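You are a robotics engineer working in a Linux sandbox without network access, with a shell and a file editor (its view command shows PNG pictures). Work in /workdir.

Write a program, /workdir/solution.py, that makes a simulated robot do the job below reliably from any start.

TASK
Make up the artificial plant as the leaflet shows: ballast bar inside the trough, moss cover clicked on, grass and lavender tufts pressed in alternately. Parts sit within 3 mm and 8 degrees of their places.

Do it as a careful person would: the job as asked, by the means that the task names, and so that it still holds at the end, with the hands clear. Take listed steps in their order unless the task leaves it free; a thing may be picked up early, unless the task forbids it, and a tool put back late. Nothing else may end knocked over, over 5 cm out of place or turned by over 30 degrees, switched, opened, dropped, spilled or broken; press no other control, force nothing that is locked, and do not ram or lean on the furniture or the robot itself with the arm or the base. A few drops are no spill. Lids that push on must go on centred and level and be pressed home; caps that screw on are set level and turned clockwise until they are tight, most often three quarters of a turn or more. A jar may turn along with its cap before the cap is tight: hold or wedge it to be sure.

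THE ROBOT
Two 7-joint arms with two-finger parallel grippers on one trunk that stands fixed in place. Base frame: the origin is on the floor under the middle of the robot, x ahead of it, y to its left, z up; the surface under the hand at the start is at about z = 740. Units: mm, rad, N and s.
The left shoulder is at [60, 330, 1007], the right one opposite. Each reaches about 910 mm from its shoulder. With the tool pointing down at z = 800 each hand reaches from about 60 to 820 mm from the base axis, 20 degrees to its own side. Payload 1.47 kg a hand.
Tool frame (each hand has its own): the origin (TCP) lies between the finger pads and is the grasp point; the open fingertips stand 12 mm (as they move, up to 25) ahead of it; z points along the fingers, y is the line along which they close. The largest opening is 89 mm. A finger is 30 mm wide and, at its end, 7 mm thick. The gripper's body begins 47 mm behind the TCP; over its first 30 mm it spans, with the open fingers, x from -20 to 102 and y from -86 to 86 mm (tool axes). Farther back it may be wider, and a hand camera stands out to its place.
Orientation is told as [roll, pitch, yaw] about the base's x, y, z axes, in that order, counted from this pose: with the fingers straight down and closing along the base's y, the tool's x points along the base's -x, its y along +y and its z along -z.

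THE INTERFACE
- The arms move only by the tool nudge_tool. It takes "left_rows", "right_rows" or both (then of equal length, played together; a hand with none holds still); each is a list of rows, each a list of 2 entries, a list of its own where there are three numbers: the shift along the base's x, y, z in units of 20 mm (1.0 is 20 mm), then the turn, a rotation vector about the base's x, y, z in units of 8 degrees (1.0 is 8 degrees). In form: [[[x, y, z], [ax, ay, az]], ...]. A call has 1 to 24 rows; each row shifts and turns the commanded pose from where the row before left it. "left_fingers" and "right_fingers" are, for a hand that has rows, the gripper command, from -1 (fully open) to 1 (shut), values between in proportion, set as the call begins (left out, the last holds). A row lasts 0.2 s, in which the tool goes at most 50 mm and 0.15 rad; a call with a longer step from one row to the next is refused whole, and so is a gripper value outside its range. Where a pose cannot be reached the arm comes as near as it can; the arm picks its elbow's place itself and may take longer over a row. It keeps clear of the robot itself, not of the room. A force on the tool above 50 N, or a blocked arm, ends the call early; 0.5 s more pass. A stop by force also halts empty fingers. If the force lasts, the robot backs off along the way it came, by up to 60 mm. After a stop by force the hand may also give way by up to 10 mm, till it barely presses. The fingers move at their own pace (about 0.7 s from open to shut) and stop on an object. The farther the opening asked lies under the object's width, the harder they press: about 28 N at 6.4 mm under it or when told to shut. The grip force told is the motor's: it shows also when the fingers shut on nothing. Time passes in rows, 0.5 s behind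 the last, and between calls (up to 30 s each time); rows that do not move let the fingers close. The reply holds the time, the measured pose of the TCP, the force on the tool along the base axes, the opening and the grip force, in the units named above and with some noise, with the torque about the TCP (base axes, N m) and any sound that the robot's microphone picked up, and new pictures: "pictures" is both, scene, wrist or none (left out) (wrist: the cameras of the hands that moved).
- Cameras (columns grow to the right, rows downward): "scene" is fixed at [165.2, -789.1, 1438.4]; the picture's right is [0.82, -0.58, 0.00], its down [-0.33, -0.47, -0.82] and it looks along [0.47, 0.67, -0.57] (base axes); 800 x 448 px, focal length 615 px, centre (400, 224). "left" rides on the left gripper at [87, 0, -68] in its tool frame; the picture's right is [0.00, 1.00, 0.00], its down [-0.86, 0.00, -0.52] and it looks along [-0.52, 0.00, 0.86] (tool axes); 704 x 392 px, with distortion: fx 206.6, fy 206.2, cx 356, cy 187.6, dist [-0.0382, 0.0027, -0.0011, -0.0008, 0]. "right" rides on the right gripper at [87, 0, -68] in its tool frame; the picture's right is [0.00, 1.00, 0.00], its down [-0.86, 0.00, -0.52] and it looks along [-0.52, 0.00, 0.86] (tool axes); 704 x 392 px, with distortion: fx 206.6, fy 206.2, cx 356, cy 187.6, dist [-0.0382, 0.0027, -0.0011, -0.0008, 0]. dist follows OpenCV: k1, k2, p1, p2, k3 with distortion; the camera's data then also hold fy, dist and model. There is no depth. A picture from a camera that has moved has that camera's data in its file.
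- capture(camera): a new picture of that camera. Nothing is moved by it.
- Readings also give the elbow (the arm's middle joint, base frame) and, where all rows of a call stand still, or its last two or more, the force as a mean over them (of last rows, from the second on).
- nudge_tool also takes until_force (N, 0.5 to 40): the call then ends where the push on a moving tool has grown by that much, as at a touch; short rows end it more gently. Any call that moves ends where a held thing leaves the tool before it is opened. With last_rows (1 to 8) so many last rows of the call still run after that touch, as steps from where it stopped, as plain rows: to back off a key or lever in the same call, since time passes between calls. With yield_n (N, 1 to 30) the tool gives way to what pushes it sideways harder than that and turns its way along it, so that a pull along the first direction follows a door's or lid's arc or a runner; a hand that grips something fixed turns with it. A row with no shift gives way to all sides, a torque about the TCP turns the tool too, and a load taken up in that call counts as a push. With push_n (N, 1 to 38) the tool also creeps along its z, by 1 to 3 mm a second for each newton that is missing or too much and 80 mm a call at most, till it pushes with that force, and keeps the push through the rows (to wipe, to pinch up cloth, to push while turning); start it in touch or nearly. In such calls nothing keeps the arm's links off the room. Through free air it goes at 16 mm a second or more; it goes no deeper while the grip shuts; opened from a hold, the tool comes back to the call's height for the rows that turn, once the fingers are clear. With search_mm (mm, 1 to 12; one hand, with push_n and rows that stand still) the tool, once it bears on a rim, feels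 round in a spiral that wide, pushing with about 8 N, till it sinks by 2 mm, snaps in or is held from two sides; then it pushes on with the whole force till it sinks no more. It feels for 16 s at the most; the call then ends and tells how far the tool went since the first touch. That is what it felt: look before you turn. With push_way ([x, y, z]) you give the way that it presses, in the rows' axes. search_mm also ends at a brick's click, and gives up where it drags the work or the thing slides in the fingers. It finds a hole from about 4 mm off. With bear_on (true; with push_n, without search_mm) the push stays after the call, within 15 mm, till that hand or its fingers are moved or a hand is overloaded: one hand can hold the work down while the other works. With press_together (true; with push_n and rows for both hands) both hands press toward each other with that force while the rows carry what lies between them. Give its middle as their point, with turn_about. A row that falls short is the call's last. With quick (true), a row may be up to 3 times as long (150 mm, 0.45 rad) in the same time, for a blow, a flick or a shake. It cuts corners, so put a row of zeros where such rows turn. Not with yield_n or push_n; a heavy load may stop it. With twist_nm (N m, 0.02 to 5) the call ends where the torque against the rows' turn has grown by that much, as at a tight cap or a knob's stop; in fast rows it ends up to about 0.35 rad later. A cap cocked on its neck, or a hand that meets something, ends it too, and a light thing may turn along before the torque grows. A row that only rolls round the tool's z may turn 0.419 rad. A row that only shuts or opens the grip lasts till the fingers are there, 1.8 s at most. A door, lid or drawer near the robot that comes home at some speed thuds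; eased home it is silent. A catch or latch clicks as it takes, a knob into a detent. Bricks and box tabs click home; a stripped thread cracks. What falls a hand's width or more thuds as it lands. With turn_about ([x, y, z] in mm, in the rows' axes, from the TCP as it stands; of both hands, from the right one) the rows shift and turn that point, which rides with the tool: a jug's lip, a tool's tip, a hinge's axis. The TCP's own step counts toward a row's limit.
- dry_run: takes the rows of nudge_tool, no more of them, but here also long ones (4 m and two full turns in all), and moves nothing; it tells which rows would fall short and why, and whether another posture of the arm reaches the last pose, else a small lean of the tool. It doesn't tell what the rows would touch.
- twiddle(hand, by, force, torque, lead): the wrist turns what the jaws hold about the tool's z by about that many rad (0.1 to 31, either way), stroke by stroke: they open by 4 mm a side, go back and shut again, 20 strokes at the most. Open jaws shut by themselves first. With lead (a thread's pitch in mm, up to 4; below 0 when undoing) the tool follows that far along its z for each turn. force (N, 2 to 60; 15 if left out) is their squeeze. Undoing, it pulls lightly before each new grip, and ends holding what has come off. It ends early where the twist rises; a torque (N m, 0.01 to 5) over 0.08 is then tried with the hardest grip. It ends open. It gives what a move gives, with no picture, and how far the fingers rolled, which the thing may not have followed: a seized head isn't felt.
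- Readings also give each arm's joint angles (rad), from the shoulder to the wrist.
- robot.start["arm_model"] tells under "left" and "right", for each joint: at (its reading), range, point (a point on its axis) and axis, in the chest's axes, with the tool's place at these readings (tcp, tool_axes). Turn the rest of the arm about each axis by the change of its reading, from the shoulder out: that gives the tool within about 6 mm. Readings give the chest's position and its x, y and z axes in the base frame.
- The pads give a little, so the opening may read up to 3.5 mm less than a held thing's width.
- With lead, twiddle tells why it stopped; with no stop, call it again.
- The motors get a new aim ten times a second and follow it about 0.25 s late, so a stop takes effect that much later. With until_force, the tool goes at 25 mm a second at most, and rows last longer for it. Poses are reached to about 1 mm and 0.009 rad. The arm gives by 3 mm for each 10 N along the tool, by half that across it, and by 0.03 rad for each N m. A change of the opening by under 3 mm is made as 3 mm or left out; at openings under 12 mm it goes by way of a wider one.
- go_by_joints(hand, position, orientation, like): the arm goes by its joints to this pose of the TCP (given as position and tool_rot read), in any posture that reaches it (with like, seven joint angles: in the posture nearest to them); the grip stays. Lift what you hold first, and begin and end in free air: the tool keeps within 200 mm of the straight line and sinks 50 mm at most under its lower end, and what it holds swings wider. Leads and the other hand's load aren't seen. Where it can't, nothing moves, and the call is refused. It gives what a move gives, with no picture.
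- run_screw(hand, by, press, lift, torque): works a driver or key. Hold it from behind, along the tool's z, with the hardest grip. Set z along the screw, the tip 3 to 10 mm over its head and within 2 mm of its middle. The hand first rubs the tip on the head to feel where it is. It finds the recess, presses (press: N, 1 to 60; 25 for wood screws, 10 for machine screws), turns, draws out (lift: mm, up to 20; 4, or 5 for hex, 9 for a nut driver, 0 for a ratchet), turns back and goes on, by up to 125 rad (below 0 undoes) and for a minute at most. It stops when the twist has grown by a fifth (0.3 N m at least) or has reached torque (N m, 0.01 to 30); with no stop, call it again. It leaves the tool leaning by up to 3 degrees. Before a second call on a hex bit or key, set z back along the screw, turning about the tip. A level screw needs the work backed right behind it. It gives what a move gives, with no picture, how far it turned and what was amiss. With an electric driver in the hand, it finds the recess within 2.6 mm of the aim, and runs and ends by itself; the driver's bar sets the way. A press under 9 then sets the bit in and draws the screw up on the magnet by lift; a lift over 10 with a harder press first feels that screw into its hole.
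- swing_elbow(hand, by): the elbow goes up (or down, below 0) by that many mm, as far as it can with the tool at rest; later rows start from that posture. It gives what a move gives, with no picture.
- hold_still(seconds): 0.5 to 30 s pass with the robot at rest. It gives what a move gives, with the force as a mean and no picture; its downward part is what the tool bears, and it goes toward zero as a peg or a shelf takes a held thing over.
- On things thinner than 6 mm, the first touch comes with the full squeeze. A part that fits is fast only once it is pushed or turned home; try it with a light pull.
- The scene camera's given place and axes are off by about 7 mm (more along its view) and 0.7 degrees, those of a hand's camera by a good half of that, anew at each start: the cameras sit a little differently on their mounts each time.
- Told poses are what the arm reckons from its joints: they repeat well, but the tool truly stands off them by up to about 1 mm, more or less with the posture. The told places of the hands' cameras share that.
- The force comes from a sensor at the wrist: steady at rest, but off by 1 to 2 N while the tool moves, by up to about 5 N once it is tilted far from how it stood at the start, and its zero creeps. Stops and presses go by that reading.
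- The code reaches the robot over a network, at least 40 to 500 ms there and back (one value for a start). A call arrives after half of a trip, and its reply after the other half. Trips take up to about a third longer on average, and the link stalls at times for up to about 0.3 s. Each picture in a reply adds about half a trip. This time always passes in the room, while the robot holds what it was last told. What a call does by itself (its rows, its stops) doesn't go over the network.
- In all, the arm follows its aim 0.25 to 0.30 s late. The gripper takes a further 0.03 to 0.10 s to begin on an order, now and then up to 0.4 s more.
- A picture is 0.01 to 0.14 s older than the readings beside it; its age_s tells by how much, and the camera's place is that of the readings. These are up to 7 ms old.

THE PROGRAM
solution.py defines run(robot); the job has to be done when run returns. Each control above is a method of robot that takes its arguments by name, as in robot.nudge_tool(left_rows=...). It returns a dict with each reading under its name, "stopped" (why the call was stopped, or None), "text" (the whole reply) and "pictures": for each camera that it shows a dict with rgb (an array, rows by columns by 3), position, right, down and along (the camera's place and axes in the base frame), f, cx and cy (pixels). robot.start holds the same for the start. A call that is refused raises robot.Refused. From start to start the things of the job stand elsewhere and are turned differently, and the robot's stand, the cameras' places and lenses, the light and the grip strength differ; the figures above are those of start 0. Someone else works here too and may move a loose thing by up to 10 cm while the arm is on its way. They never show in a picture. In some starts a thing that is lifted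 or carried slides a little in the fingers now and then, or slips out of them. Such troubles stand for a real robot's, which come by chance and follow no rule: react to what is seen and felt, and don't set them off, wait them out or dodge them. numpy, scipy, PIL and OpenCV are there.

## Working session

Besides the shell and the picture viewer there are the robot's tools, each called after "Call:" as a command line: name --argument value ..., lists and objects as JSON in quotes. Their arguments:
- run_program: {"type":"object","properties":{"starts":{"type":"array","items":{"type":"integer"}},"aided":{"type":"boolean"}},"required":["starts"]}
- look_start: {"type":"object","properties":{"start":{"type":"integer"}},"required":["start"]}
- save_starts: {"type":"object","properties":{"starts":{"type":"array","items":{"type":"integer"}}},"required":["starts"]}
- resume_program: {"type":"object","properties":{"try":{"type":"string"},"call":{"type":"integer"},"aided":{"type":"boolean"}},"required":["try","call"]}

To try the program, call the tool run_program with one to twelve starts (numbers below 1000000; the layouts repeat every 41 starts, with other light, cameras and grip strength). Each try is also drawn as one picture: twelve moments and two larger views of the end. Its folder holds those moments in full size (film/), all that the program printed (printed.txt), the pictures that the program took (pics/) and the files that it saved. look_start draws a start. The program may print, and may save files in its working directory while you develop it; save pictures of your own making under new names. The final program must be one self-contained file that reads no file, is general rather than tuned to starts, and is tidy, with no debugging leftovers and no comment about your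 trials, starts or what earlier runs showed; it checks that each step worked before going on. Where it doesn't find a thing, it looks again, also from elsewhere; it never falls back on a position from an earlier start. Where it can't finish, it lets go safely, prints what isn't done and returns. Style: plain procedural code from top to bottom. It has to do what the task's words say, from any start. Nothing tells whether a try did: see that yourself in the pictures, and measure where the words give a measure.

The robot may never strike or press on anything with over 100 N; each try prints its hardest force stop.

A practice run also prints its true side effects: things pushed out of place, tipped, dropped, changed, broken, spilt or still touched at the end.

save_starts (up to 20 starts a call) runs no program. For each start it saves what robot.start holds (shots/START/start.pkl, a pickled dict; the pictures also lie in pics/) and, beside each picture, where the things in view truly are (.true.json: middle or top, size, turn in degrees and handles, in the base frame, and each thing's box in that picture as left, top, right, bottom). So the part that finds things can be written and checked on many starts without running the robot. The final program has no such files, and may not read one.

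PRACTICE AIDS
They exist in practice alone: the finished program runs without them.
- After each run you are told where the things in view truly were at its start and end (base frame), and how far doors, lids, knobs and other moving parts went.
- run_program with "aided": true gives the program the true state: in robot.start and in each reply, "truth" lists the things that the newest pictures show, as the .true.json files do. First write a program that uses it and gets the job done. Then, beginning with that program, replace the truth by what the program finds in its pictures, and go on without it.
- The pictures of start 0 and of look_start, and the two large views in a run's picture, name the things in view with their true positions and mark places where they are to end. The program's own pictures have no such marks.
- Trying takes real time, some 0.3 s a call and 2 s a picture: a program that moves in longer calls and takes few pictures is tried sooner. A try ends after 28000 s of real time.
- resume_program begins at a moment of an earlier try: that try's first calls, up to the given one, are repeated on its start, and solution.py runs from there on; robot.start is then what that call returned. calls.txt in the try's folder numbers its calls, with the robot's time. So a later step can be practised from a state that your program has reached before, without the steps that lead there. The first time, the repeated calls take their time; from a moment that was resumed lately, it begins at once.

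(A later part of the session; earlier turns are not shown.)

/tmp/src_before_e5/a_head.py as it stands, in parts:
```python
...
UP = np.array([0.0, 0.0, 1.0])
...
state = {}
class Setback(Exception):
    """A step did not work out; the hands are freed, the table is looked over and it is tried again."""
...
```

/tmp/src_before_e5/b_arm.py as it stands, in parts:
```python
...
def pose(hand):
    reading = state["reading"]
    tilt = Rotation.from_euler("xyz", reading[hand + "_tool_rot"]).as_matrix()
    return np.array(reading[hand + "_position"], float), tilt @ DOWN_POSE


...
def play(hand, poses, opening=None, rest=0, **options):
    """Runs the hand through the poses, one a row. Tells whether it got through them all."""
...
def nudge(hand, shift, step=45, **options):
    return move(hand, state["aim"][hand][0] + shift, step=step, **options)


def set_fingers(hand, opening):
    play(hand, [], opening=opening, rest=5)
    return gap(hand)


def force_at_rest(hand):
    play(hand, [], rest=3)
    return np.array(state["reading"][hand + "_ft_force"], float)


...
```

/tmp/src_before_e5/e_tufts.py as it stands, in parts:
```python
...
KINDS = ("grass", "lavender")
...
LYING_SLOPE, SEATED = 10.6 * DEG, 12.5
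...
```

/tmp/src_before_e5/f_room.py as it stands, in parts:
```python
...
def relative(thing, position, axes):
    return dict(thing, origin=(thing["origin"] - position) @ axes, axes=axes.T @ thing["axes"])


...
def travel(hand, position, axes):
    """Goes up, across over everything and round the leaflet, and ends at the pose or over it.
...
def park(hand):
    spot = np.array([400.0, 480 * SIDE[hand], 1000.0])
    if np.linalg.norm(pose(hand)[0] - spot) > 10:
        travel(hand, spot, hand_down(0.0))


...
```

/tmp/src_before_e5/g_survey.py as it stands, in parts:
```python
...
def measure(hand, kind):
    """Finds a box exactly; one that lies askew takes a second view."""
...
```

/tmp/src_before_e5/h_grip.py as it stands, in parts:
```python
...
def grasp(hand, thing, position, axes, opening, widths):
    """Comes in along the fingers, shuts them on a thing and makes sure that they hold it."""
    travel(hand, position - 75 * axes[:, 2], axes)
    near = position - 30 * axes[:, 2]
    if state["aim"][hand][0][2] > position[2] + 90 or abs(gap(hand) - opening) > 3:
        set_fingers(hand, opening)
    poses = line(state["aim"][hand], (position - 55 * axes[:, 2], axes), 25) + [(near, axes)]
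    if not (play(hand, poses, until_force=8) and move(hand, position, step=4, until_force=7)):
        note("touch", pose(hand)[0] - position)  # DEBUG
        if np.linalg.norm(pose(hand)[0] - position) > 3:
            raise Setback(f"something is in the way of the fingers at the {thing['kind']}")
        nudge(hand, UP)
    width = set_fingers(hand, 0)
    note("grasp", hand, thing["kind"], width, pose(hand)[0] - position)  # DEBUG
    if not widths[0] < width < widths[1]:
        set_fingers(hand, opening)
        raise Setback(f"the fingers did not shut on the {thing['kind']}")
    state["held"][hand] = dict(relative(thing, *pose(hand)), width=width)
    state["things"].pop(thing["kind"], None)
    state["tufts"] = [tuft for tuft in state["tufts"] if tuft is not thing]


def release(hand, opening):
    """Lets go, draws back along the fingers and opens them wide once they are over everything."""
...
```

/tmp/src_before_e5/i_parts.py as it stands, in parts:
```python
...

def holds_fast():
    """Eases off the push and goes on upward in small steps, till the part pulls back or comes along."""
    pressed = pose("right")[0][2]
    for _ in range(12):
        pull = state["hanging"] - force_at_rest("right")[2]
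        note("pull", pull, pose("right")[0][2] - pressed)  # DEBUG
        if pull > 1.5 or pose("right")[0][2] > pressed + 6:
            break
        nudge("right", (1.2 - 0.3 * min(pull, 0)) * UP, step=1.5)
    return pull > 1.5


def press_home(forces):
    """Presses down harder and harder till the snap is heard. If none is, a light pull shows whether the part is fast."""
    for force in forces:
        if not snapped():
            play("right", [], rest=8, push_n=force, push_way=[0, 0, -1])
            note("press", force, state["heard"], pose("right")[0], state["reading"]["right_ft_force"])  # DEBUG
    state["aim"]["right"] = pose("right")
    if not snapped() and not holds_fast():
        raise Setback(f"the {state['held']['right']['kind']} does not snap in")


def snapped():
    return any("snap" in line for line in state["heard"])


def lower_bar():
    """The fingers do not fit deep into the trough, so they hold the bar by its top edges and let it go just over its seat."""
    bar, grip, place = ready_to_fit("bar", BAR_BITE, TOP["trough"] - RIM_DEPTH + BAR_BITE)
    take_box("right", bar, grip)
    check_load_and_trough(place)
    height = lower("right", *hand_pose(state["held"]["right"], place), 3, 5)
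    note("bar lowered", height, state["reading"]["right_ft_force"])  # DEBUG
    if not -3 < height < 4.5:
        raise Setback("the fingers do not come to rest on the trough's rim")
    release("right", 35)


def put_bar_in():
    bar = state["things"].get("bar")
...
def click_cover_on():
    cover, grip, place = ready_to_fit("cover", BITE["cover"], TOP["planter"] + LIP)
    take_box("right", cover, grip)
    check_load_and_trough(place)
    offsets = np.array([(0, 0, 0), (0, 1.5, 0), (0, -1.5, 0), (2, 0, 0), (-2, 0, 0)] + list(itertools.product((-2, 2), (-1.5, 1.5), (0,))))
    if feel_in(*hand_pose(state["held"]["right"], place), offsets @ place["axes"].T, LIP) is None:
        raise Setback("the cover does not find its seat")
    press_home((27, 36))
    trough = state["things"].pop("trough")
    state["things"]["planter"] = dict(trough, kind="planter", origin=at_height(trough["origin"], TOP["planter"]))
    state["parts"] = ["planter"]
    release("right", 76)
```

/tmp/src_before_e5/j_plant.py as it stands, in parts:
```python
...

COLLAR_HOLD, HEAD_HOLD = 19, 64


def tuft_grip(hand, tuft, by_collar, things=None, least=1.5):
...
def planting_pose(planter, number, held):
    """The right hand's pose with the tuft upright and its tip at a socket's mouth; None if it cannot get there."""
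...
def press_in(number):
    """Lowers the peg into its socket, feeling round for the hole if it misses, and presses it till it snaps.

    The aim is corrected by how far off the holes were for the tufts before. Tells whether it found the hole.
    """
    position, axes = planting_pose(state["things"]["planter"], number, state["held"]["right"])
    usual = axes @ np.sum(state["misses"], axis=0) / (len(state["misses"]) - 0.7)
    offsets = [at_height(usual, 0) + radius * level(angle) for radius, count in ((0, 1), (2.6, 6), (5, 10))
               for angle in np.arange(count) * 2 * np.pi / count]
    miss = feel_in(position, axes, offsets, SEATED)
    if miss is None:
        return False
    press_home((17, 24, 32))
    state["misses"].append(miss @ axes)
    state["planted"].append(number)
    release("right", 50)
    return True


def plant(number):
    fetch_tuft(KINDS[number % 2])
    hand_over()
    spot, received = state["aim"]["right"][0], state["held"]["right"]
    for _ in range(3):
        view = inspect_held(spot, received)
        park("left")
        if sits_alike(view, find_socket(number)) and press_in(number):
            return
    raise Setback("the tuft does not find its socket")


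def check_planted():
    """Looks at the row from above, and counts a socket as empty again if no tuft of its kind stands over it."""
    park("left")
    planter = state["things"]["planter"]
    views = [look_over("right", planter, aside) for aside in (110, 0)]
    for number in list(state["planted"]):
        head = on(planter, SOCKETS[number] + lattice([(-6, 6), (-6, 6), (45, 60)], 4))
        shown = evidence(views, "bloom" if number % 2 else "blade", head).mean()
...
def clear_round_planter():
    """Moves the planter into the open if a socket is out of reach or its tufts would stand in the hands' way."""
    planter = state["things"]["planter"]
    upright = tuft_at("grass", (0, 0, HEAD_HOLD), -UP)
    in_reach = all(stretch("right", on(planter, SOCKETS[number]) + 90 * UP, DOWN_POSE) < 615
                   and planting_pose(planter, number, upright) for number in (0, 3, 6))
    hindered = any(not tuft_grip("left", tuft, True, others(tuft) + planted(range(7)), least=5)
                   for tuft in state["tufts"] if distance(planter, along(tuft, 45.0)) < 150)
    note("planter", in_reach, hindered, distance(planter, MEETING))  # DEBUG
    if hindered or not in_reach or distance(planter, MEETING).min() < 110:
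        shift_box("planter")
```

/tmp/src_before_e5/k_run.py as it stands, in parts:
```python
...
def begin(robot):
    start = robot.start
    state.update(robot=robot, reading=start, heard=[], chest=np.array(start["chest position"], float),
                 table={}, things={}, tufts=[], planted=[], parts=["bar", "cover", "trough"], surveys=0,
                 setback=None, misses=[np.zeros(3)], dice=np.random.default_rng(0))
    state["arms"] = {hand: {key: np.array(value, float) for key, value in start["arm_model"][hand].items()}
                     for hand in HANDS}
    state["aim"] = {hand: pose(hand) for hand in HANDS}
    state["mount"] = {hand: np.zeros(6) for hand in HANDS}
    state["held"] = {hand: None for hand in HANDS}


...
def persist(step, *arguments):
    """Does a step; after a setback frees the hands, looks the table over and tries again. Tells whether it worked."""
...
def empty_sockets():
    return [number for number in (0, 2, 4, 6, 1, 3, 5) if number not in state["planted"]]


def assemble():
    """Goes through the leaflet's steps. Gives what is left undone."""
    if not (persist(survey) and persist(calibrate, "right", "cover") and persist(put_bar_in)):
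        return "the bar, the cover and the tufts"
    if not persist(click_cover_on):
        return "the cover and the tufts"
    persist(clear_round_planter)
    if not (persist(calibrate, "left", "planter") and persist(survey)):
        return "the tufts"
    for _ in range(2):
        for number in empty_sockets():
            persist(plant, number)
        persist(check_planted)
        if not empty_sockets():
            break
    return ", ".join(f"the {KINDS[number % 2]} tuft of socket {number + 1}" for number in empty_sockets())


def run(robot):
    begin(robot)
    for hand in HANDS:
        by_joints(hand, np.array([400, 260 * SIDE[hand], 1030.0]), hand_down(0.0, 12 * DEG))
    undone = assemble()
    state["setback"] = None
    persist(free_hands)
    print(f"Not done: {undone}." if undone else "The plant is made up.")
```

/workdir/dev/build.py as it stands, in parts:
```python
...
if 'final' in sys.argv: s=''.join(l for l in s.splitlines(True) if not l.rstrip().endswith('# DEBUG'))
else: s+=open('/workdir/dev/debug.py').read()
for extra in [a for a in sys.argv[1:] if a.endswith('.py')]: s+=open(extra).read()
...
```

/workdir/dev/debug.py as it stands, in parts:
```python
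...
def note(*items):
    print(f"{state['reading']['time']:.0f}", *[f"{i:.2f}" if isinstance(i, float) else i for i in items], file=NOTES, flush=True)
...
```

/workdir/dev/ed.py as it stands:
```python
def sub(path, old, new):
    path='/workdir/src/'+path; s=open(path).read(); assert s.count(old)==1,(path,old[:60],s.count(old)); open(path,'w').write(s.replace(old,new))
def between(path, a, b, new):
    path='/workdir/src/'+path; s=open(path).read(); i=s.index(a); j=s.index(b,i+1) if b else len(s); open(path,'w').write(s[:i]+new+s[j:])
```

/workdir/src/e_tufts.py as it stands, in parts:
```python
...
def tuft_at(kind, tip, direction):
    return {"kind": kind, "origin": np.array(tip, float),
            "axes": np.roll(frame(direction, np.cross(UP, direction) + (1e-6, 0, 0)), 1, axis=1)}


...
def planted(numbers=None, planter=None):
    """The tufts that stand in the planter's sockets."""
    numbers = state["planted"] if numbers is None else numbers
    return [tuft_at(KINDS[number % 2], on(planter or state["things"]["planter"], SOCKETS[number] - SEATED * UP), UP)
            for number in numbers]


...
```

```bash
cd /workdir && cat > /tmp/e7.py <<'EOF'
import sys; sys.path.insert(0,'/workdir/dev')
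from ed import *
between('i_parts.py','def holds_fast(','def lower_bar(','''def press_home(forces):
    """Presses down harder and harder till a snap is heard. Tells whether one was."""
    for force in forces:
        if not snapped():
            play("right", [], rest=8, push_n=force, push_way=[0, 0, -1])
            note("press", force, state["heard"], pose("right")[0], state["reading"]["right_ft_force"])  # DEBUG
    state["aim"]["right"] = pose("right")
    return snapped()


def snapped():
    return any("snap" in line for line in state["heard"])


def holds_fast():
    """Eases off the push and lifts by a few mm: a part that is fast takes up the trough's weight."""
    pressed = pose("right")[0][2]
    for _ in range(12):
        pull = state["hanging"] - force_at_rest("right")[2]
        note("pull", pull, pose("right")[0][2] - pressed)  # DEBUG
        if pose("right")[0][2] > pressed + 3.5:
            break
        nudge("right", (2 - 0.3 * min(pull, 0)) * UP, step=1.5)
    nudge("right", (pressed - pose("right")[0][2]) * UP, step=1.5)
    return pull > 1.5


''')
sub('i_parts.py','''    press_home((27, 36))
''','''    if not (press_home((27, 36)) or holds_fast()):
        raise Setback("the cover does not snap in")
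''')
sub('h_grip.py','''    width = set_fingers(hand, 0)
    note("grasp"''','''    width = set_fingers(hand, widths[0] - 6 if widths[0] > 20 else 0)
    note("grasp"''')
sub('h_grip.py','''    state["held"][hand] = dict(relative(thing, *pose(hand)), width=width)
''','''    play(hand, [], opening=0, rest=2)
    state["held"][hand] = dict(relative(thing, *pose(hand)), width=width)
''')
sub('j_plant.py','''    press_home((17, 24, 32))
    state["misses"].append(miss @ axes)
    state["planted"].append(number)
    release("right", 50)
    return True
''','''    state["misses"].append(miss @ axes)
    state["planted"].append(number)
    state["loose"].append(number)
    if press_home((17, 24)):
        state["loose"].remove(number)
    release("right", 50)
    return True


def press_again(number):
    """Takes a tuft that stands in its socket squarely by the head and presses it home."""
    park("left")
    target = planting_pose(measure("right", "planter"), number, UPRIGHT)
    if target is None:
        raise Setback("the socket is out of reach")
    position, axes = target[0] - SEATED * UP, target[1]
    travel("right", position, axes)
    state["hanging"], state["heard"] = force_at_rest("right")[2], []
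    grasp("right", planted([number])[0], position, axes, 50, (26, 36))
    fast = press_home((17, 24, 32)) or holds_fast()
    release("right", 50)
    if not fast:
        raise Setback("the tuft does not snap in")
    state["loose"].remove(number)
''')
sub('j_plant.py','''    upright = tuft_at("grass", (0, 0, HEAD_HOLD), -UP)
''','')
sub('j_plant.py','planting_pose(planter, number, upright)','planting_pose(planter, number, UPRIGHT)')
sub('j_plant.py','COLLAR_HOLD, HEAD_HOLD = 19, 64\n','COLLAR_HOLD, HEAD_HOLD = 19, 64\nUPRIGHT = tuft_at("grass", (0, 0, HEAD_HOLD), -UP)\n')
sub('k_run.py','planted=[], parts','planted=[], loose=[], parts')
between('k_run.py','    for _ in range(2):\n        for number in empty','def run(','''    for _ in range(2):
        for number in empty_sockets():
            persist(plant, number)
            if number in state["loose"]:
                persist(press_again, number)
        persist(check_planted)
        if not empty_sockets():
            break
    return ", ".join(f"the {KINDS[number % 2]} tuft of socket {number + 1}"
                     for number in sorted({*empty_sockets(), *state["loose"]}))


''')
EOF
python3 /tmp/e7.py && cat > dev/x_nosnap.py <<'EOF'

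plain_press = press_home
def keep(*a, **k): pass
def press_home(forces):
    if forces == (17, 24) and state["planted"][-1] in (0, 4, 1, 5):
        state["aim"]["right"] = pose("right")
        return False
    return plain_press(forces)
plain_snapped = snapped
def snapped():
    return plain_snapped() and not (state["planted"][-1:] in ([2], [4], [3]) or not state["planted"])
EOF
python3 dev/build.py dev/x_nosnap.py
```

```text
1941 lines
```

Call:
run_program --starts '[133,135,138,128]' --aided true

```text
start 133: the program ran to its end; ended at 1755 s after 1112 calls; force stops 0; side effects: none; picture: runs/030_start133/film.png
truly, at the start (base frame, mm): plant trough middle [609.0, -183.0, 765.0], turned -1.0 degrees; ballast bar middle [774.0, -422.0, 754.0], turned -2.0 degrees; moss cover middle [518.0, -316.0, 748.0], turned -178.0 degrees; grass tuft middle [527.0, -34.0, 753.0], turned 1.0 degrees; lavender tuft middle [426.0, 226.0, 753.0], turned 60.0 degrees; grass tuft middle [587.0, 380.0, 753.0], turned 73.0 degrees; lavender tuft middle [750.0, 184.0, 753.0], turned -18.0 degrees; grass tuft middle [702.0, -98.0, 753.0], turned 129.0 degrees; lavender tuft middle [587.0, -72.0, 753.0], turned -4.0 degrees; grass tuft middle [682.0, 20.0, 753.0], turned -179.0 degrees; tuft rack middle [600.0, 195.0, 748.0], turned -90.0 degrees
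truly, at the end (base frame, mm): plant trough middle [544.0, -276.0, 765.0], turned -29.0 degrees; moss cover middle [544.0, -276.0, 791.0], turned 151.0 degrees; grass tuft middle [510.0, -257.0, 832.0], turned -79.0 degrees; lavender tuft middle [544.0, -276.0, 832.0], turned -127.0 degrees; grass tuft middle [442.0, -219.0, 832.0], turned -105.0 degrees; lavender tuft middle [613.0, -313.0, 832.0], turned -42.0 degrees; grass tuft middle [647.0, -332.0, 832.0], turned -104.0 degrees; lavender tuft middle [476.0, -238.0, 832.0], turned -105.0 degrees; grass tuft middle [579.0, -294.0, 832.0], turned -103.0 degrees; tuft rack middle [600.0, 195.0, 748.0], turned -90.0 degrees
truly, parts that move: light switch rocker turns from -7 (shut) to 7 (open) degrees: 7 at the start, 7 to 7 on the way, 7 at the end
Setback: the fingers did not shut on the bar.
Setback: the tuft does not snap in.
Setback: the grass slipped out of the left hand.
Setback: the grass slipped out of the right hand.
Setback: the lavender slipped out of the right hand.
Setback: the planter is not where it was.
The plant is made up.

start 135: the program ran to its end; ended at 1679 s after 1037 calls; force stops 1, the hardest at 53 N; side effects: none; picture: runs/030_start135/film.png
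truly, at the start (base frame, mm): plant trough middle [601.0, -91.0, 765.0], turned -19.0 degrees; ballast bar middle [558.0, -372.0, 754.0], turned -17.0 degrees; moss cover middle [534.0, -276.0, 748.0], turned -1.0 degrees; grass tuft middle [551.0, 110.0, 753.0], turned 115.0 degrees; lavender tuft middle [596.0, 297.0, 760.0], turned 54.0 degrees; grass tuft middle [705.0, 141.0, 753.0], turned -162.0 degrees; lavender tuft middle [419.0, 55.0, 753.0], turned -139.0 degrees; grass tuft middle [728.0, 372.0, 753.0], turned -116.0 degrees; lavender tuft middle [391.0, 216.0, 753.0], turned -159.0 degrees; grass tuft middle [447.0, 329.0, 758.0], turned -95.0 degrees; tuft rack middle [536.0, 268.0, 748.0], turned -83.0 degrees
truly, at the end (base frame, mm): plant trough middle [543.0, -281.0, 765.0], turned -30.0 degrees; moss cover middle [543.0, -281.0, 791.0], turned -30.0 degrees; grass tuft middle [645.0, -339.0, 832.0], turned 107.0 degrees; lavender tuft middle [476.0, -243.0, 834.0], turned -135.0 degrees; grass tuft middle [577.0, -300.0, 832.0], turned -105.0 degrees; lavender tuft middle [611.0, -320.0, 832.0], turned -176.0 degrees; grass tuft middle [509.0, -262.0, 832.0], turned -114.0 degrees; lavender tuft middle [543.0, -281.0, 832.0], turned -106.0 degrees; grass tuft middle [441.0, -223.0, 832.0], turned -13.0 degrees; tuft rack middle [537.0, 267.0, 748.0], turned -83.0 degrees
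Setback: something is in the way of the fingers at the cover.
Setback: the planter slipped out of the right hand.
Setback: the left hand was stopped on its way.
Setback: the planter is not where it was.
Setback: the planter is not where it was.
Setback: the planter is not where it was.
Setback: the planter is not where it was.
Setback: the planter is not where it was.
Setback: the planter is not where it was.
Setback: the planter is not where it was.
Not done: the lavender tuft of socket 6.

start 138: the program ran to its end; ended at 1632 s after 981 calls; force stops 1, the hardest at 50 N; side effects: none; picture: runs/030_start138/film.png
truly, at the start (base frame, mm): plant trough middle [560.0, -30.0, 765.0], turned -90.0 degrees; ballast bar middle [512.0, -363.0, 754.0], turned -30.0 degrees; moss cover middle [536.0, -233.0, 748.0], turned -3.0 degrees; grass tuft middle [678.0, 405.0, 753.0], turned -109.0 degrees; lavender tuft middle [463.0, 63.0, 753.0], turned 117.0 degrees; grass tuft middle [458.0, -84.0, 753.0], turned 87.0 degrees; lavender tuft middle [677.0, -22.0, 753.0], turned -166.0 degrees; grass tuft middle [621.0, 297.0, 753.0], turned -53.0 degrees; lavender tuft middle [488.0, 273.0, 760.0], turned -124.0 degrees; grass tuft middle [705.0, 103.0, 753.0], turned -71.0 degrees; tuft rack middle [550.0, 245.0, 748.0], turned -90.0 degrees
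truly, at the end (base frame, mm): plant trough middle [569.0, -359.0, 765.0], turned -89.0 degrees; moss cover middle [569.0, -359.0, 791.0], turned -89.0 degrees; grass tuft middle [569.0, -398.0, 832.0], turned 166.0 degrees; lavender tuft middle [570.0, -436.0, 832.0], turned -165.0 degrees; grass tuft middle [571.0, -475.0, 832.0], turned -174.0 degrees; lavender tuft middle [569.0, -359.0, 832.0], turned 126.0 degrees; grass tuft middle [566.0, -242.0, 832.0], turned 105.0 degrees; lavender tuft middle [567.0, -280.0, 834.0], turned -57.0 degrees; grass tuft middle [568.0, -320.0, 832.0], turned 9.0 degrees; tuft rack middle [550.0, 245.0, 748.0], turned -90.0 degrees
Setback: the tuft does not snap in.
Setback: the planter is not where it was.
Setback: the planter is not where it was.
Setback: the planter is not where it was.
Setback: the planter is not where it was.
Setback: the planter is not where it was.
Setback: the planter is not where it was.
Setback: the planter is not where it was.
Not done: the lavender tuft of socket 6.

start 128: the program ran to its end; ended at 1575 s after 890 calls; force stops 0; side effects: none; picture: runs/030_start128/film.png
truly, at the start (base frame, mm): plant trough middle [591.0, -148.0, 765.0], turned -91.0 degrees; ballast bar middle [451.0, -555.0, 754.0], turned -6.0 degrees; moss cover middle [524.0, -414.0, 748.0], turned -176.0 degrees; grass tuft middle [627.0, 205.0, 761.0], turned 67.0 degrees; lavender tuft middle [406.0, -77.0, 753.0], turned -120.0 degrees; grass tuft middle [498.0, -16.0, 753.0], turned 172.0 degrees; lavender tuft middle [680.0, -47.0, 753.0], turned -30.0 degrees; grass tuft middle [335.0, 26.0, 753.0], turned 91.0 degrees; lavender tuft middle [743.0, 141.0, 753.0], turned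 -59.0 degrees; grass tuft middle [440.0, -146.0, 753.0], turned 92.0 degrees; tuft rack middle [565.0, 164.0, 748.0], turned -91.0 degrees; leaflet middle [848.0, -170.0, 873.0], turned -92.0 degrees
truly, at the end (base frame, mm): plant trough middle [580.0, -422.0, 765.0], turned -89.0 degrees; moss cover middle [580.0, -422.0, 791.0], turned -89.0 degrees; grass tuft middle [579.0, -305.0, 832.0], turned 14.0 degrees; lavender tuft middle [581.0, -500.0, 832.0], turned 136.0 degrees; grass tuft middle [580.0, -383.0, 832.0], turned 168.0 degrees; lavender tuft middle [579.0, -344.0, 832.0], turned 112.0 degrees; grass tuft middle [581.0, -461.0, 832.0], turned -169.0 degrees; lavender tuft middle [580.0, -422.0, 832.0], turned -151.0 degrees; grass tuft middle [582.0, -539.0, 832.0], turned -165.0 degrees; tuft rack middle [565.0, 164.0, 748.0], turned -91.0 degrees
Setback: the lavender slipped out of the right hand.
The plant is made up.
```

```bash
cd /workdir; grep -E "STEP|pull|press|grasp right (grass|lav)|Setback|measure right <planter|stopped|touch|feel|pushed" runs/030_start138/notes.txt | cut -c1-150 | sed -n 8,130p | grep -v "pull -[0-9][0-9]\."
```

```text
123 press 36 ['heard: snap'] [559.7 -28.8 808.6] [0.0, -0.6, 0.7]
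124 pull -1.20 0.00
126 pull 4.70 -0.10
129 pull 5.20 2.10
131 pull 5.20 3.50
133 pull 5.20 5.70
140 STEP clear_round_planter () 0
147 measure right <planter [558.4 -29.9 799.5] h90.2> 0.98 1.15 [0, 1, 2, 3, 4, 5, 6] 0.51
172 STEP calibrate ('left', 'planter') 0
179 measure right <planter [ 579.  -360.9  799.5] h90.0> 0.98 1.40 [0, 1, 2, 3, 4, 5, 6] 0.18
196 STEP survey () 0
216 STEP plant (0,) 0
321 feel [0. 0. 0.] [-0.03 -1.43  9.31]
326 STEP press_again (0,) 0
330 measure right <planter [ 579.  -361.2  799.5] h90.0> 1.00 0.73 [1, 2, 3, 4, 5, 6] 0.10
343 grasp right grass 32.40 [-0.33 -0.16 -0.2 ]
346 press 17 ['heard: snap'] [ 579.7 -479.1  848.6] [-6.4, 0.5, 16.3]
352 STEP plant (2,) 0
456 feel [ 0.19 -1.01  0.  ] [-0.05 -1.52  8.91]
458 press 17 ['heard: snap'] [ 581.3 -401.4  853.3] [-5.5, 0.3, 16.6]
461 press 24 ['heard: snap'] [ 582.4 -401.8  852.8] [-7.8, 0.3, 23.8]
467 STEP press_again (2,) 0
470 measure right <planter [ 580.  -360.9  799.5] h90.1> 0.98 0.97 [1, 3, 4, 5, 6] 0.09
484 grasp right grass 31.20 [0.49 0.05 0.5 ]
488 press 17 [] [ 581.6 -400.1  851.3] [-4.9, 0.5, 18.6]
490 press 24 [] [ 582.5 -400.4  851.1] [-7.6, 0.7, 24.7]
492 press 32 [] [ 583.8 -400.4  850.9] [-10.1, 0.7, 31.6]
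500 pull -3.10 -0.10
502 pull -0.60 0.10
505 pull 4.40 0.60
507 pull 5.40 1.60
509 pull 5.40 4.00
516 STEP plant (4,) 0
651 feel [ 0.16 -1.23 -0.01] [-0.05  0.35 -0.04]
653   pushed [-0.2   1.16  8.37]
659 STEP press_again (4,) 0
666 measure right <planter [ 576.9 -361.6  799.5] h90.2> 1.00 1.09 [1, 3, 6] 0.03
683 grasp right grass 32.00 [0.37 0.31 0.1 ]
686 press 17 ['heard: snap'] [ 577.7 -322.   849.4] [-5.8, -0.6, 16.9]
688 press 24 ['heard: snap'] [ 579.5 -322.3  849. ] [-7.7, -1.2, 24.1]
691 press 32 ['heard: snap'] [ 580.9 -322.1  848.5] [-10.0, -1.2, 31.3]
698 pull -3.50 0.00
701 pull 0.10 0.20
703 pull 0.20 0.40
706 pull 0.20 4.00
713 Setback: the tuft does not snap in
741 STEP press_again (4,) 1
747 measure right <planter [ 573.5 -360.5  799.5] h90.6> 1.00 2.54 [1, 3, 6] 0.13
764 grasp right grass 32.00 [-0.94 -0.84  0.6 ]
767 press 17 [] [ 574.1 -322.2  850.4] [1.0, -0.3, 15.5]
769 press 24 [] [ 574.6 -322.1  850.2] [-3.5, -0.9, 23.4]
772 press 32 [] [ 575.3 -322.   849.9] [-5.9, -1.6, 30.7]
776 pull -9.10 0.00
779 pull -1.70 0.20
782 pull -0.10 0.10
784 pull 4.60 1.80
786 pull 5.20 3.70
793 STEP plant (6,) 0
930 feel [ 0.07 -0.48  0.  ] [-0.41  0.28  0.73]
932   pushed [-0.5   1.51  9.43]
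934 press 17 ['heard: snap'] [ 570.5 -242.5  851.9] [-3.9, -1.2, 16.5]
940 STEP plant (1,) 0
1047 feel [-0.05 -0.02  0.  ] [ 0.28 -0.75  0.22]
1049   pushed [ 1.56 -2.02  8.74]
1054 STEP press_again (1,) 0
1058 measure right <planter [ 569.6 -359.3  799.5] h90.7> 0.98 0.61 [3] 0.01
1072 grasp right lavender 31.60 [-0.67 -0.   -0.4 ]
1076 press 17 ['heard: snap'] [ 571.5 -437.8  848.4] [-7.0, 1.2, 17.9]
1081 STEP plant (3,) 0
1188 feel [ 0.15 -0.38 -0.  ] [ 0.11 -0.81  7.73]
1190 press 17 ['heard: snap'] [ 570.6 -360.9  864.2] [-3.8, -0.7, 17.9]
1193 press 24 ['heard: snap'] [ 571.9 -361.4  864.1] [-5.0, -0.8, 22.3]
1198 STEP press_again (3,) 0
1201 measure right <planter [ 570.4 -354.3  799.5] h90.8> 0.62 4.56 [] 0.00
1214 grasp right lavender 32.40 [ 0.21 -0.27 -0.4 ]
1217 press 17 [] [ 571.8 -354.5  850.4] [-5.1, -0.2, 17.2]
1220 press 24 [] [ 572.5 -354.7  849.8] [-8.9, -0.2, 25.3]
1222 press 32 [] [ 573.7 -354.7  849.7] [-9.9, 0.6, 30.5]
1229 pull -3.20 0.10
1232 pull 0.20 0.20
1234 pull 4.20 0.30
1237 pull 5.80 2.40
1239 pull 6.50 4.30
1246 STEP plant (5,) 0
1347 feel [ 0.1  -0.47  0.01] [-0.16  0.82  0.57]
1349   pushed [0.26 1.56 9.25]
1354 STEP press_again (5,) 0
1362 Setback: the planter is not where it was
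1393 STEP press_again (5,) 1
1399 Setback: the planter is not where it was
1434 STEP press_again (5,) 2
1440 Setback: the planter is not where it was
1468 STEP press_again (5,) 3
1474 Setback: the planter is not where it was
1504 STEP press_again (5,) 4
1510 Setback: the planter is not where it was
1543 STEP press_again (5,) 5
1548 Setback: the planter is not where it was
1575 STEP press_again (5,) 6
1581 Setback: the planter is not where it was
1610 STEP check_planted () 0
1620 STEP free_hands () 0
```

```bash
cd /workdir && grep -B14 -A3 "left hand was stopped" runs/030_start135/notes.txt | cut -c1-330; grep -B7 "in the way of the fingers at the cover" runs/030_start135/notes.txt | cut -c1-150; grep -B6 "not where it was" runs/030_start135/notes.txt | grep "box <planter" | head -8;  grep -B6 "not where it was" runs/030_start133/notes.txt | cut -c1-150; grep -h "pull" runs/030_start1{28,33,35}/notes.txt | awk '$4>2.0'
```

```text
735 measure right <planter [ 543.2 -281.2  799.5] h150.4> 1.00 0.27 [1, 3, 6] 0.09
748 grasp right grass 32.50 [-0.18  0.1  -0.4 ]
751 press 17 ['heard: snap'] [ 511.2 -262.6  849.3] [-5.0, -0.7, 16.6]
754 press 24 ['heard: snap'] [ 511.7 -262.5  849.3] [-8.5, -1.1, 24.0]
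756 press 32 ['heard: snap'] [ 512.2 -261.9  848.9] [-10.8, -1.4, 32.6]
758 pull -32.20 0.00
761 pull -9.00 0.00
764 pull -1.30 0.10
766 pull -0.10 0.30
769 pull 1.60 1.90
771 pull 4.40 4.40
778 STEP plant (6,) 0
790 examine <l [391.7 215.6 752.1] h106 s9 q0.72> <g [448.6 331.4 750.3] h170 s-23 q1.61>
790 sweep <g [448.6 331.4 750.3] h170 s-23 q1.61> right [456.5  268.95 771.54] [399.2  368.2  771.54] [0.52 0.74 0.42] [ 0.24  0.35 -0.91]
822 Setback: the left hand was stopped on its way
860 box <planter [ 541.7 -285.7  799.5] h149.9> 0.89
860 box <planter [ 541.8 -285.7  799.5] h149.9> 0.91
860 box <rack [536.  266.9 757. ] h-82.8> 0.98
82 bar seated [-1.33 -0.59  0.  ] [0.   0.   0.46] 1.00
82 STEP click_cover_on () 0
84 box <trough [601.6 -91.2 790. ] h161.4> 1.00
84 measure right <trough [601.6 -91.2 790. ] h161.4> 1.00 0.23 None None
88 box <cover [ 535.1 -276.   757. ] h178.9> 1.00
88 measure right <cover [ 535.2 -276.1  757. ] h178.8> 1.00 0.18 [0, 1, 2, 3, 4, 5, 6] 0.04
96 touch [ 0.68 -0.38  4.45]
96 Setback: something is in the way of the fingers at the cover
1419 box <planter [ 545.5 -281.6  799.5] h150.5> 0.30
1419 box <planter [ 545.3 -281.5  799.5] h150.5> 0.28
1452 box <planter [ 549.2 -283.7  799.5] h150.5> 0.38
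1452 box <planter [ 549.9 -284.1  799.5] h150.5> 0.33
1452 box <planter [ 417.9 -209.9  799.5] h150.4> 0.31
1488 box <planter [ 549.8 -284.5  799.5] h150.6> 0.30
1488 box <planter [ 545.1 -281.7  799.5] h150.5> 0.38
1488 box <planter [ 423.8 -209.8  799.5] h149.0> 0.33
1660 socket 5 [-1.15  0.67  0.  ] [5] 0.01
1660 alike 0.96
1672 feel [ 1.65  1.   -0.05] [ 2.24  0.28 11.68]
1677 STEP press_again (5,) 0
1680 box <planter [ 544.8 -273.1  799.5] h-29.4> 0.33
1680 box <planter [ 542.8 -272.1  799.5] h-29.3> 0.33
1680 Setback: the planter is not where it was
144 pull 4.90 2.20
147 pull 5.20 4.20
563 pull 5.00 3.60
741 pull 0.70 2.60
744 pull 5.60 4.80
1226 pull 2.60 2.40
1229 pull 6.60 4.10
244 pull 5.00 2.50
247 pull 5.00 4.50
574 pull 2.70 2.50
576 pull 5.50 4.70
728 pull 0.00 4.20
804 pull 5.40 4.00
1513 pull 3.20 2.50
1516 pull 6.40 4.50
187 pull 5.20 3.90
599 pull 5.50 2.30
602 pull 5.40 3.70
771 pull 4.40 4.40
1297 pull 6.30 2.70
1299 pull 6.60 4.80
```

```bash
cd /workdir && wc -l src/*.py && cat src/a_head.py src/b_arm.py
```

```text
   82 src/a_head.py
  178 src/b_arm.py
  285 src/c_see.py
   48 src/d_rings.py
  244 src/e_tufts.py
  136 src/f_room.py
  101 src/g_survey.py
  162 src/h_grip.py
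  163 src/i_parts.py
  415 src/j_plant.py
   79 src/k_run.py
 1893 total
"""Makes up the artificial plant: ballast bar into the trough, moss cover clicked on, then
four grass tufts and three lavender tufts pressed into alternate sockets.

A lying tuft is taken up by its collar with one hand and passed to the other, which holds it
by the head and presses it in from above. Lengths are in mm and angles in rad, in the base frame.
"""
import itertools

import cv2
import numpy as np
from scipy import ndimage
from scipy.optimize import least_squares
from scipy.spatial.distance import cdist
from scipy.spatial.transform import Rotation

HANDS = ("left", "right")
SIDE = {"left": 1.0, "right": -1.0}
OTHER = {"left": "right", "right": "left"}
DEG = np.pi / 180
UP = np.array([0.0, 0.0, 1.0])
DOWN_POSE = np.diag([-1.0, 1.0, -1.0])
ELBOW_UP = np.array([0.0, 0.1, 0.0, 1.9, 0.0, 1.1, 0.0])
TABLE = 740.0
OPEN = 88.8

state = {}


class Setback(Exception):
    """A step did not work out; the hands are freed, the table is looked over and it is tried again."""


# ---------------------------------------------------------------- geometry

def unit(v):
    v = np.asarray(v, float)
    return v / np.linalg.norm(v, axis=-1, keepdims=True)


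def turn(vector):
    return cv2.Rodrigues(np.asarray(vector, float))[0]


def turn_of(matrix):
    return Rotation.from_matrix(matrix).as_rotvec()


def level(angle):
    return np.array([np.cos(angle), np.sin(angle), 0.0])


def bearing(v):
    return np.arctan2(v[1], v[0])


def wrap(angle, period=2 * np.pi):
    return (angle + period / 2) % period - period / 2


def at_height(point, z):
    return np.array([point[0], point[1], z], float)


def frame(z, x):
    """Axes with the given z, and with x as near as possible to the given x."""
    z = unit(z)
    x = unit(x - z * np.dot(x, z))
    return np.column_stack([x, np.cross(z, x), z])


def swing(a, b):
    """Rotation vector of the shortest turn from direction a to direction b."""
    axis = np.cross(a, b)
    size = np.linalg.norm(axis)
    return axis * np.arctan2(size, np.dot(a, b)) / size if size > 1e-9 else np.zeros(3)


def hand_down(heading, pitch=0.0, roll=0.0):
    """Fingers down, camera towards the heading; pitch swings the fingertips towards the camera."""
    return frame(-UP, level(heading)) @ turn([0, pitch, 0]) @ turn([roll, 0, 0])


# ---------------------------------------------------------------- the arms

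def shoulder(hand):
    return state["chest"] + state["arms"][hand]["point"][1]


def forward(hand, joints):
    """Tool position, tool axes, and each joint's point and axis at these joint angles."""
    model = state["arms"][hand]
    spin, shift, points, axes = np.eye(3), state["chest"], [], []
    for point, axis, angle in zip(model["point"], model["axis"], joints - model["at"]):
        points.append(spin @ point + shift)
        axes.append(spin @ axis)
        spin = spin @ turn(axis * angle)
        shift = points[-1] - spin @ point
    return spin @ model["tcp"] + shift, spin @ model["tool_axes"].T, np.array(points), np.array(axes)


def inverse(hand, position, axes, seed=None):
    """Joint angles (the last one not wrapped) for a pose, or None where it is out of reach."""
    limits = state["arms"][hand]["range"][:6]
    joints = ELBOW_UP.copy() if seed is None else np.array(seed, float)
    for count in range(30):
        tcp, now, points, spins = forward(hand, joints)
        error = np.r_[(position - tcp) / 300, turn_of(axes @ now.T)]
        if np.linalg.norm(error) < 0.003 and (seed is not None or count > 5):
            return joints
        jacobian = np.vstack([np.cross(spins, tcp - points).T / 300, spins.T])
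        back = jacobian.T @ np.linalg.inv(jacobian @ jacobian.T + 0.001 * np.eye(6))
        step = back @ error
        if seed is None and count < 12:
            step -= 0.5 * joints[2] * (np.eye(7) - back @ jacobian)[:, 2]
        joints += step / max(1.0, np.abs(step).max() / 0.5)
        joints[:6] = np.clip(joints[:6], limits[:, 0], limits[:, 1])
    return None


def stretch(hand, position, axes):
    """About how far the wrist is from the shoulder at this pose; the arm is straight at 644."""
    reach = position - 247 * axes[:, 2] - shoulder(hand)
    along = reach @ axes[:, 2]
    return np.hypot(along, np.sqrt(reach @ reach - along ** 2) - 76)


def reachable(hand, position, axes, limit=634):
    if not 300 < stretch(hand, position, axes) < limit:
        return False
    joints = inverse(hand, position, axes)
    return joints is not None and abs(wrap(joints[6])) < 2.88


def pose(hand):
    reading = state["reading"]
    tilt = Rotation.from_euler("xyz", reading[hand + "_tool_rot"]).as_matrix()
    return np.array(reading[hand + "_position"], float), tilt @ DOWN_POSE


def gap(hand):
    return state["reading"][hand + "_finger_gap"]


def take_in(reply):
    state["reading"] = reply
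    state["heard"] += [line for line in reply["text"].splitlines() if line.startswith("heard")]
    return reply


def holds(hand):
    held = state["held"][hand]
    return bool(held) and gap(hand) > 0.42 * held["width"] and "left the tool" not in (state["reading"]["stopped"] or "")


def check_hold(hand):
    held = state["held"][hand]
    if held and not holds(hand):
        state["held"][hand] = None
        raise Setback(f"the {held['kind']} slipped out of the {hand} hand")


def play(hand, poses, opening=None, rest=0, **options):
    """Runs the hand through the poses, one a row. Tells whether it got through them all."""
    position, axes = state["aim"][hand]
    rows = []
    for next_position, next_axes in poses:
        rows.append([((next_position - position) / 20).tolist(),
                     (turn_of(next_axes @ axes.T) / (8 * DEG)).tolist()])
        position, axes = next_position, next_axes
    rows += [[[0, 0, 0], [0, 0, 0]]] * rest
    if opening is not None:
        options[hand + "_fingers"] = float(np.clip(1 - 2 * opening / OPEN, -1, 1))
    for first in range(0, len(rows), 24):
        reply = take_in(state["robot"].nudge_tool(**{hand + "_rows": rows[first:first + 24]}, **options))
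        if reply["stopped"]:
            state["aim"][hand] = pose(hand)
            if "force" not in reply["stopped"]: note("stopped", reply["stopped"][:75], gap(hand), pose(hand)[0])  # DEBUG
            check_hold(hand)
            return False
    state["aim"][hand] = position, axes
    return True


def line(start, end, step, whole_turns=0):
    """Evenly spaced poses on the straight way between two poses."""
    (p0, r0), (p1, r1) = start, end
    lean = swing(r0[:, 2], r1[:, 2])
    twist = turn_of((turn(lean) @ r0).T @ r1)[2] + 2 * np.pi * whole_turns
    angle = np.hypot(np.linalg.norm(lean), twist)
    count = int(np.ceil(max(np.linalg.norm(p1 - p0) / step, angle / 0.14) - 1e-6))
    return [(p0 + (p1 - p0) * t, turn(lean * t) @ r0 @ turn([0, 0, twist * t]))
            for t in np.arange(1, count + 1) / count]


def route(hand, start, end, step=45):
    """The straight way between two poses, with the wrist turning the way round that its last joint allows."""
    poses = line(start, end, step) or [end]
    if np.linalg.norm(turn_of(end[1] @ start[1].T)) > 0.5:
        joints = np.array(state["reading"][hand + "_joint angles"], float)
        for on_the_way in [start] + poses:
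            found = inverse(hand, *on_the_way, seed=joints)
            joints = joints if found is None else found
        if abs(joints[6]) > np.pi:
            _, now, _, spins = forward(hand, joints)
            poses = line(start, end, step, -np.sign(joints[6] * (spins[6] @ now[:, 2])))
    return poses


def move(hand, position, axes=None, step=45, **options):
    start = state["aim"][hand]
    end = np.array(position, float), start[1] if axes is None else axes
    return play(hand, route(hand, start, end, step), **options)


def nudge(hand, shift, step=45, **options):
    return move(hand, state["aim"][hand][0] + shift, step=step, **options)


def set_fingers(hand, opening):
    play(hand, [], opening=opening, rest=5)
    return gap(hand)


def force_at_rest(hand):
    play(hand, [], rest=3)
    return np.array(state["reading"][hand + "_ft_force"], float)


def arrived(hand):
    """Tells whether the hand is where it was sent; if it is not, later moves start where it is."""
    (position, axes), (aim, aim_axes) = pose(hand), state["aim"][hand]
    if np.linalg.norm(position - aim) < 3.5 and np.linalg.norm(turn_of(axes @ aim_axes.T)) < 0.035:
        return True
    state["aim"][hand] = position, axes
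    return False


def by_joints(hand, position, axes):
    """Goes to a pose in free air with the elbow up, whatever posture the arm is in."""
    joints = inverse(hand, position, axes)
    if joints is None:
        return False
    joints[6] = wrap(joints[6])
    angles = Rotation.from_matrix(axes @ DOWN_POSE).as_euler("xyz")
    try:
        take_in(state["robot"].go_by_joints(hand=hand, position=position.tolist(),
                                            orientation=angles.tolist(), like=joints.tolist()))
    except state["robot"].Refused:
        return False
    state["aim"][hand] = position, axes
    return arrived(hand)


def overhead(hand, position, axes, height):
    """The point over a position at that height, drawn in towards the shoulder as reach demands."""
    point = at_height(position, max(height, position[2]))
    inward = unit(at_height(shoulder(hand) - point, 0))
    while stretch(hand, point, axes) > 636:
        point = point + 3 * inward
    return point
```

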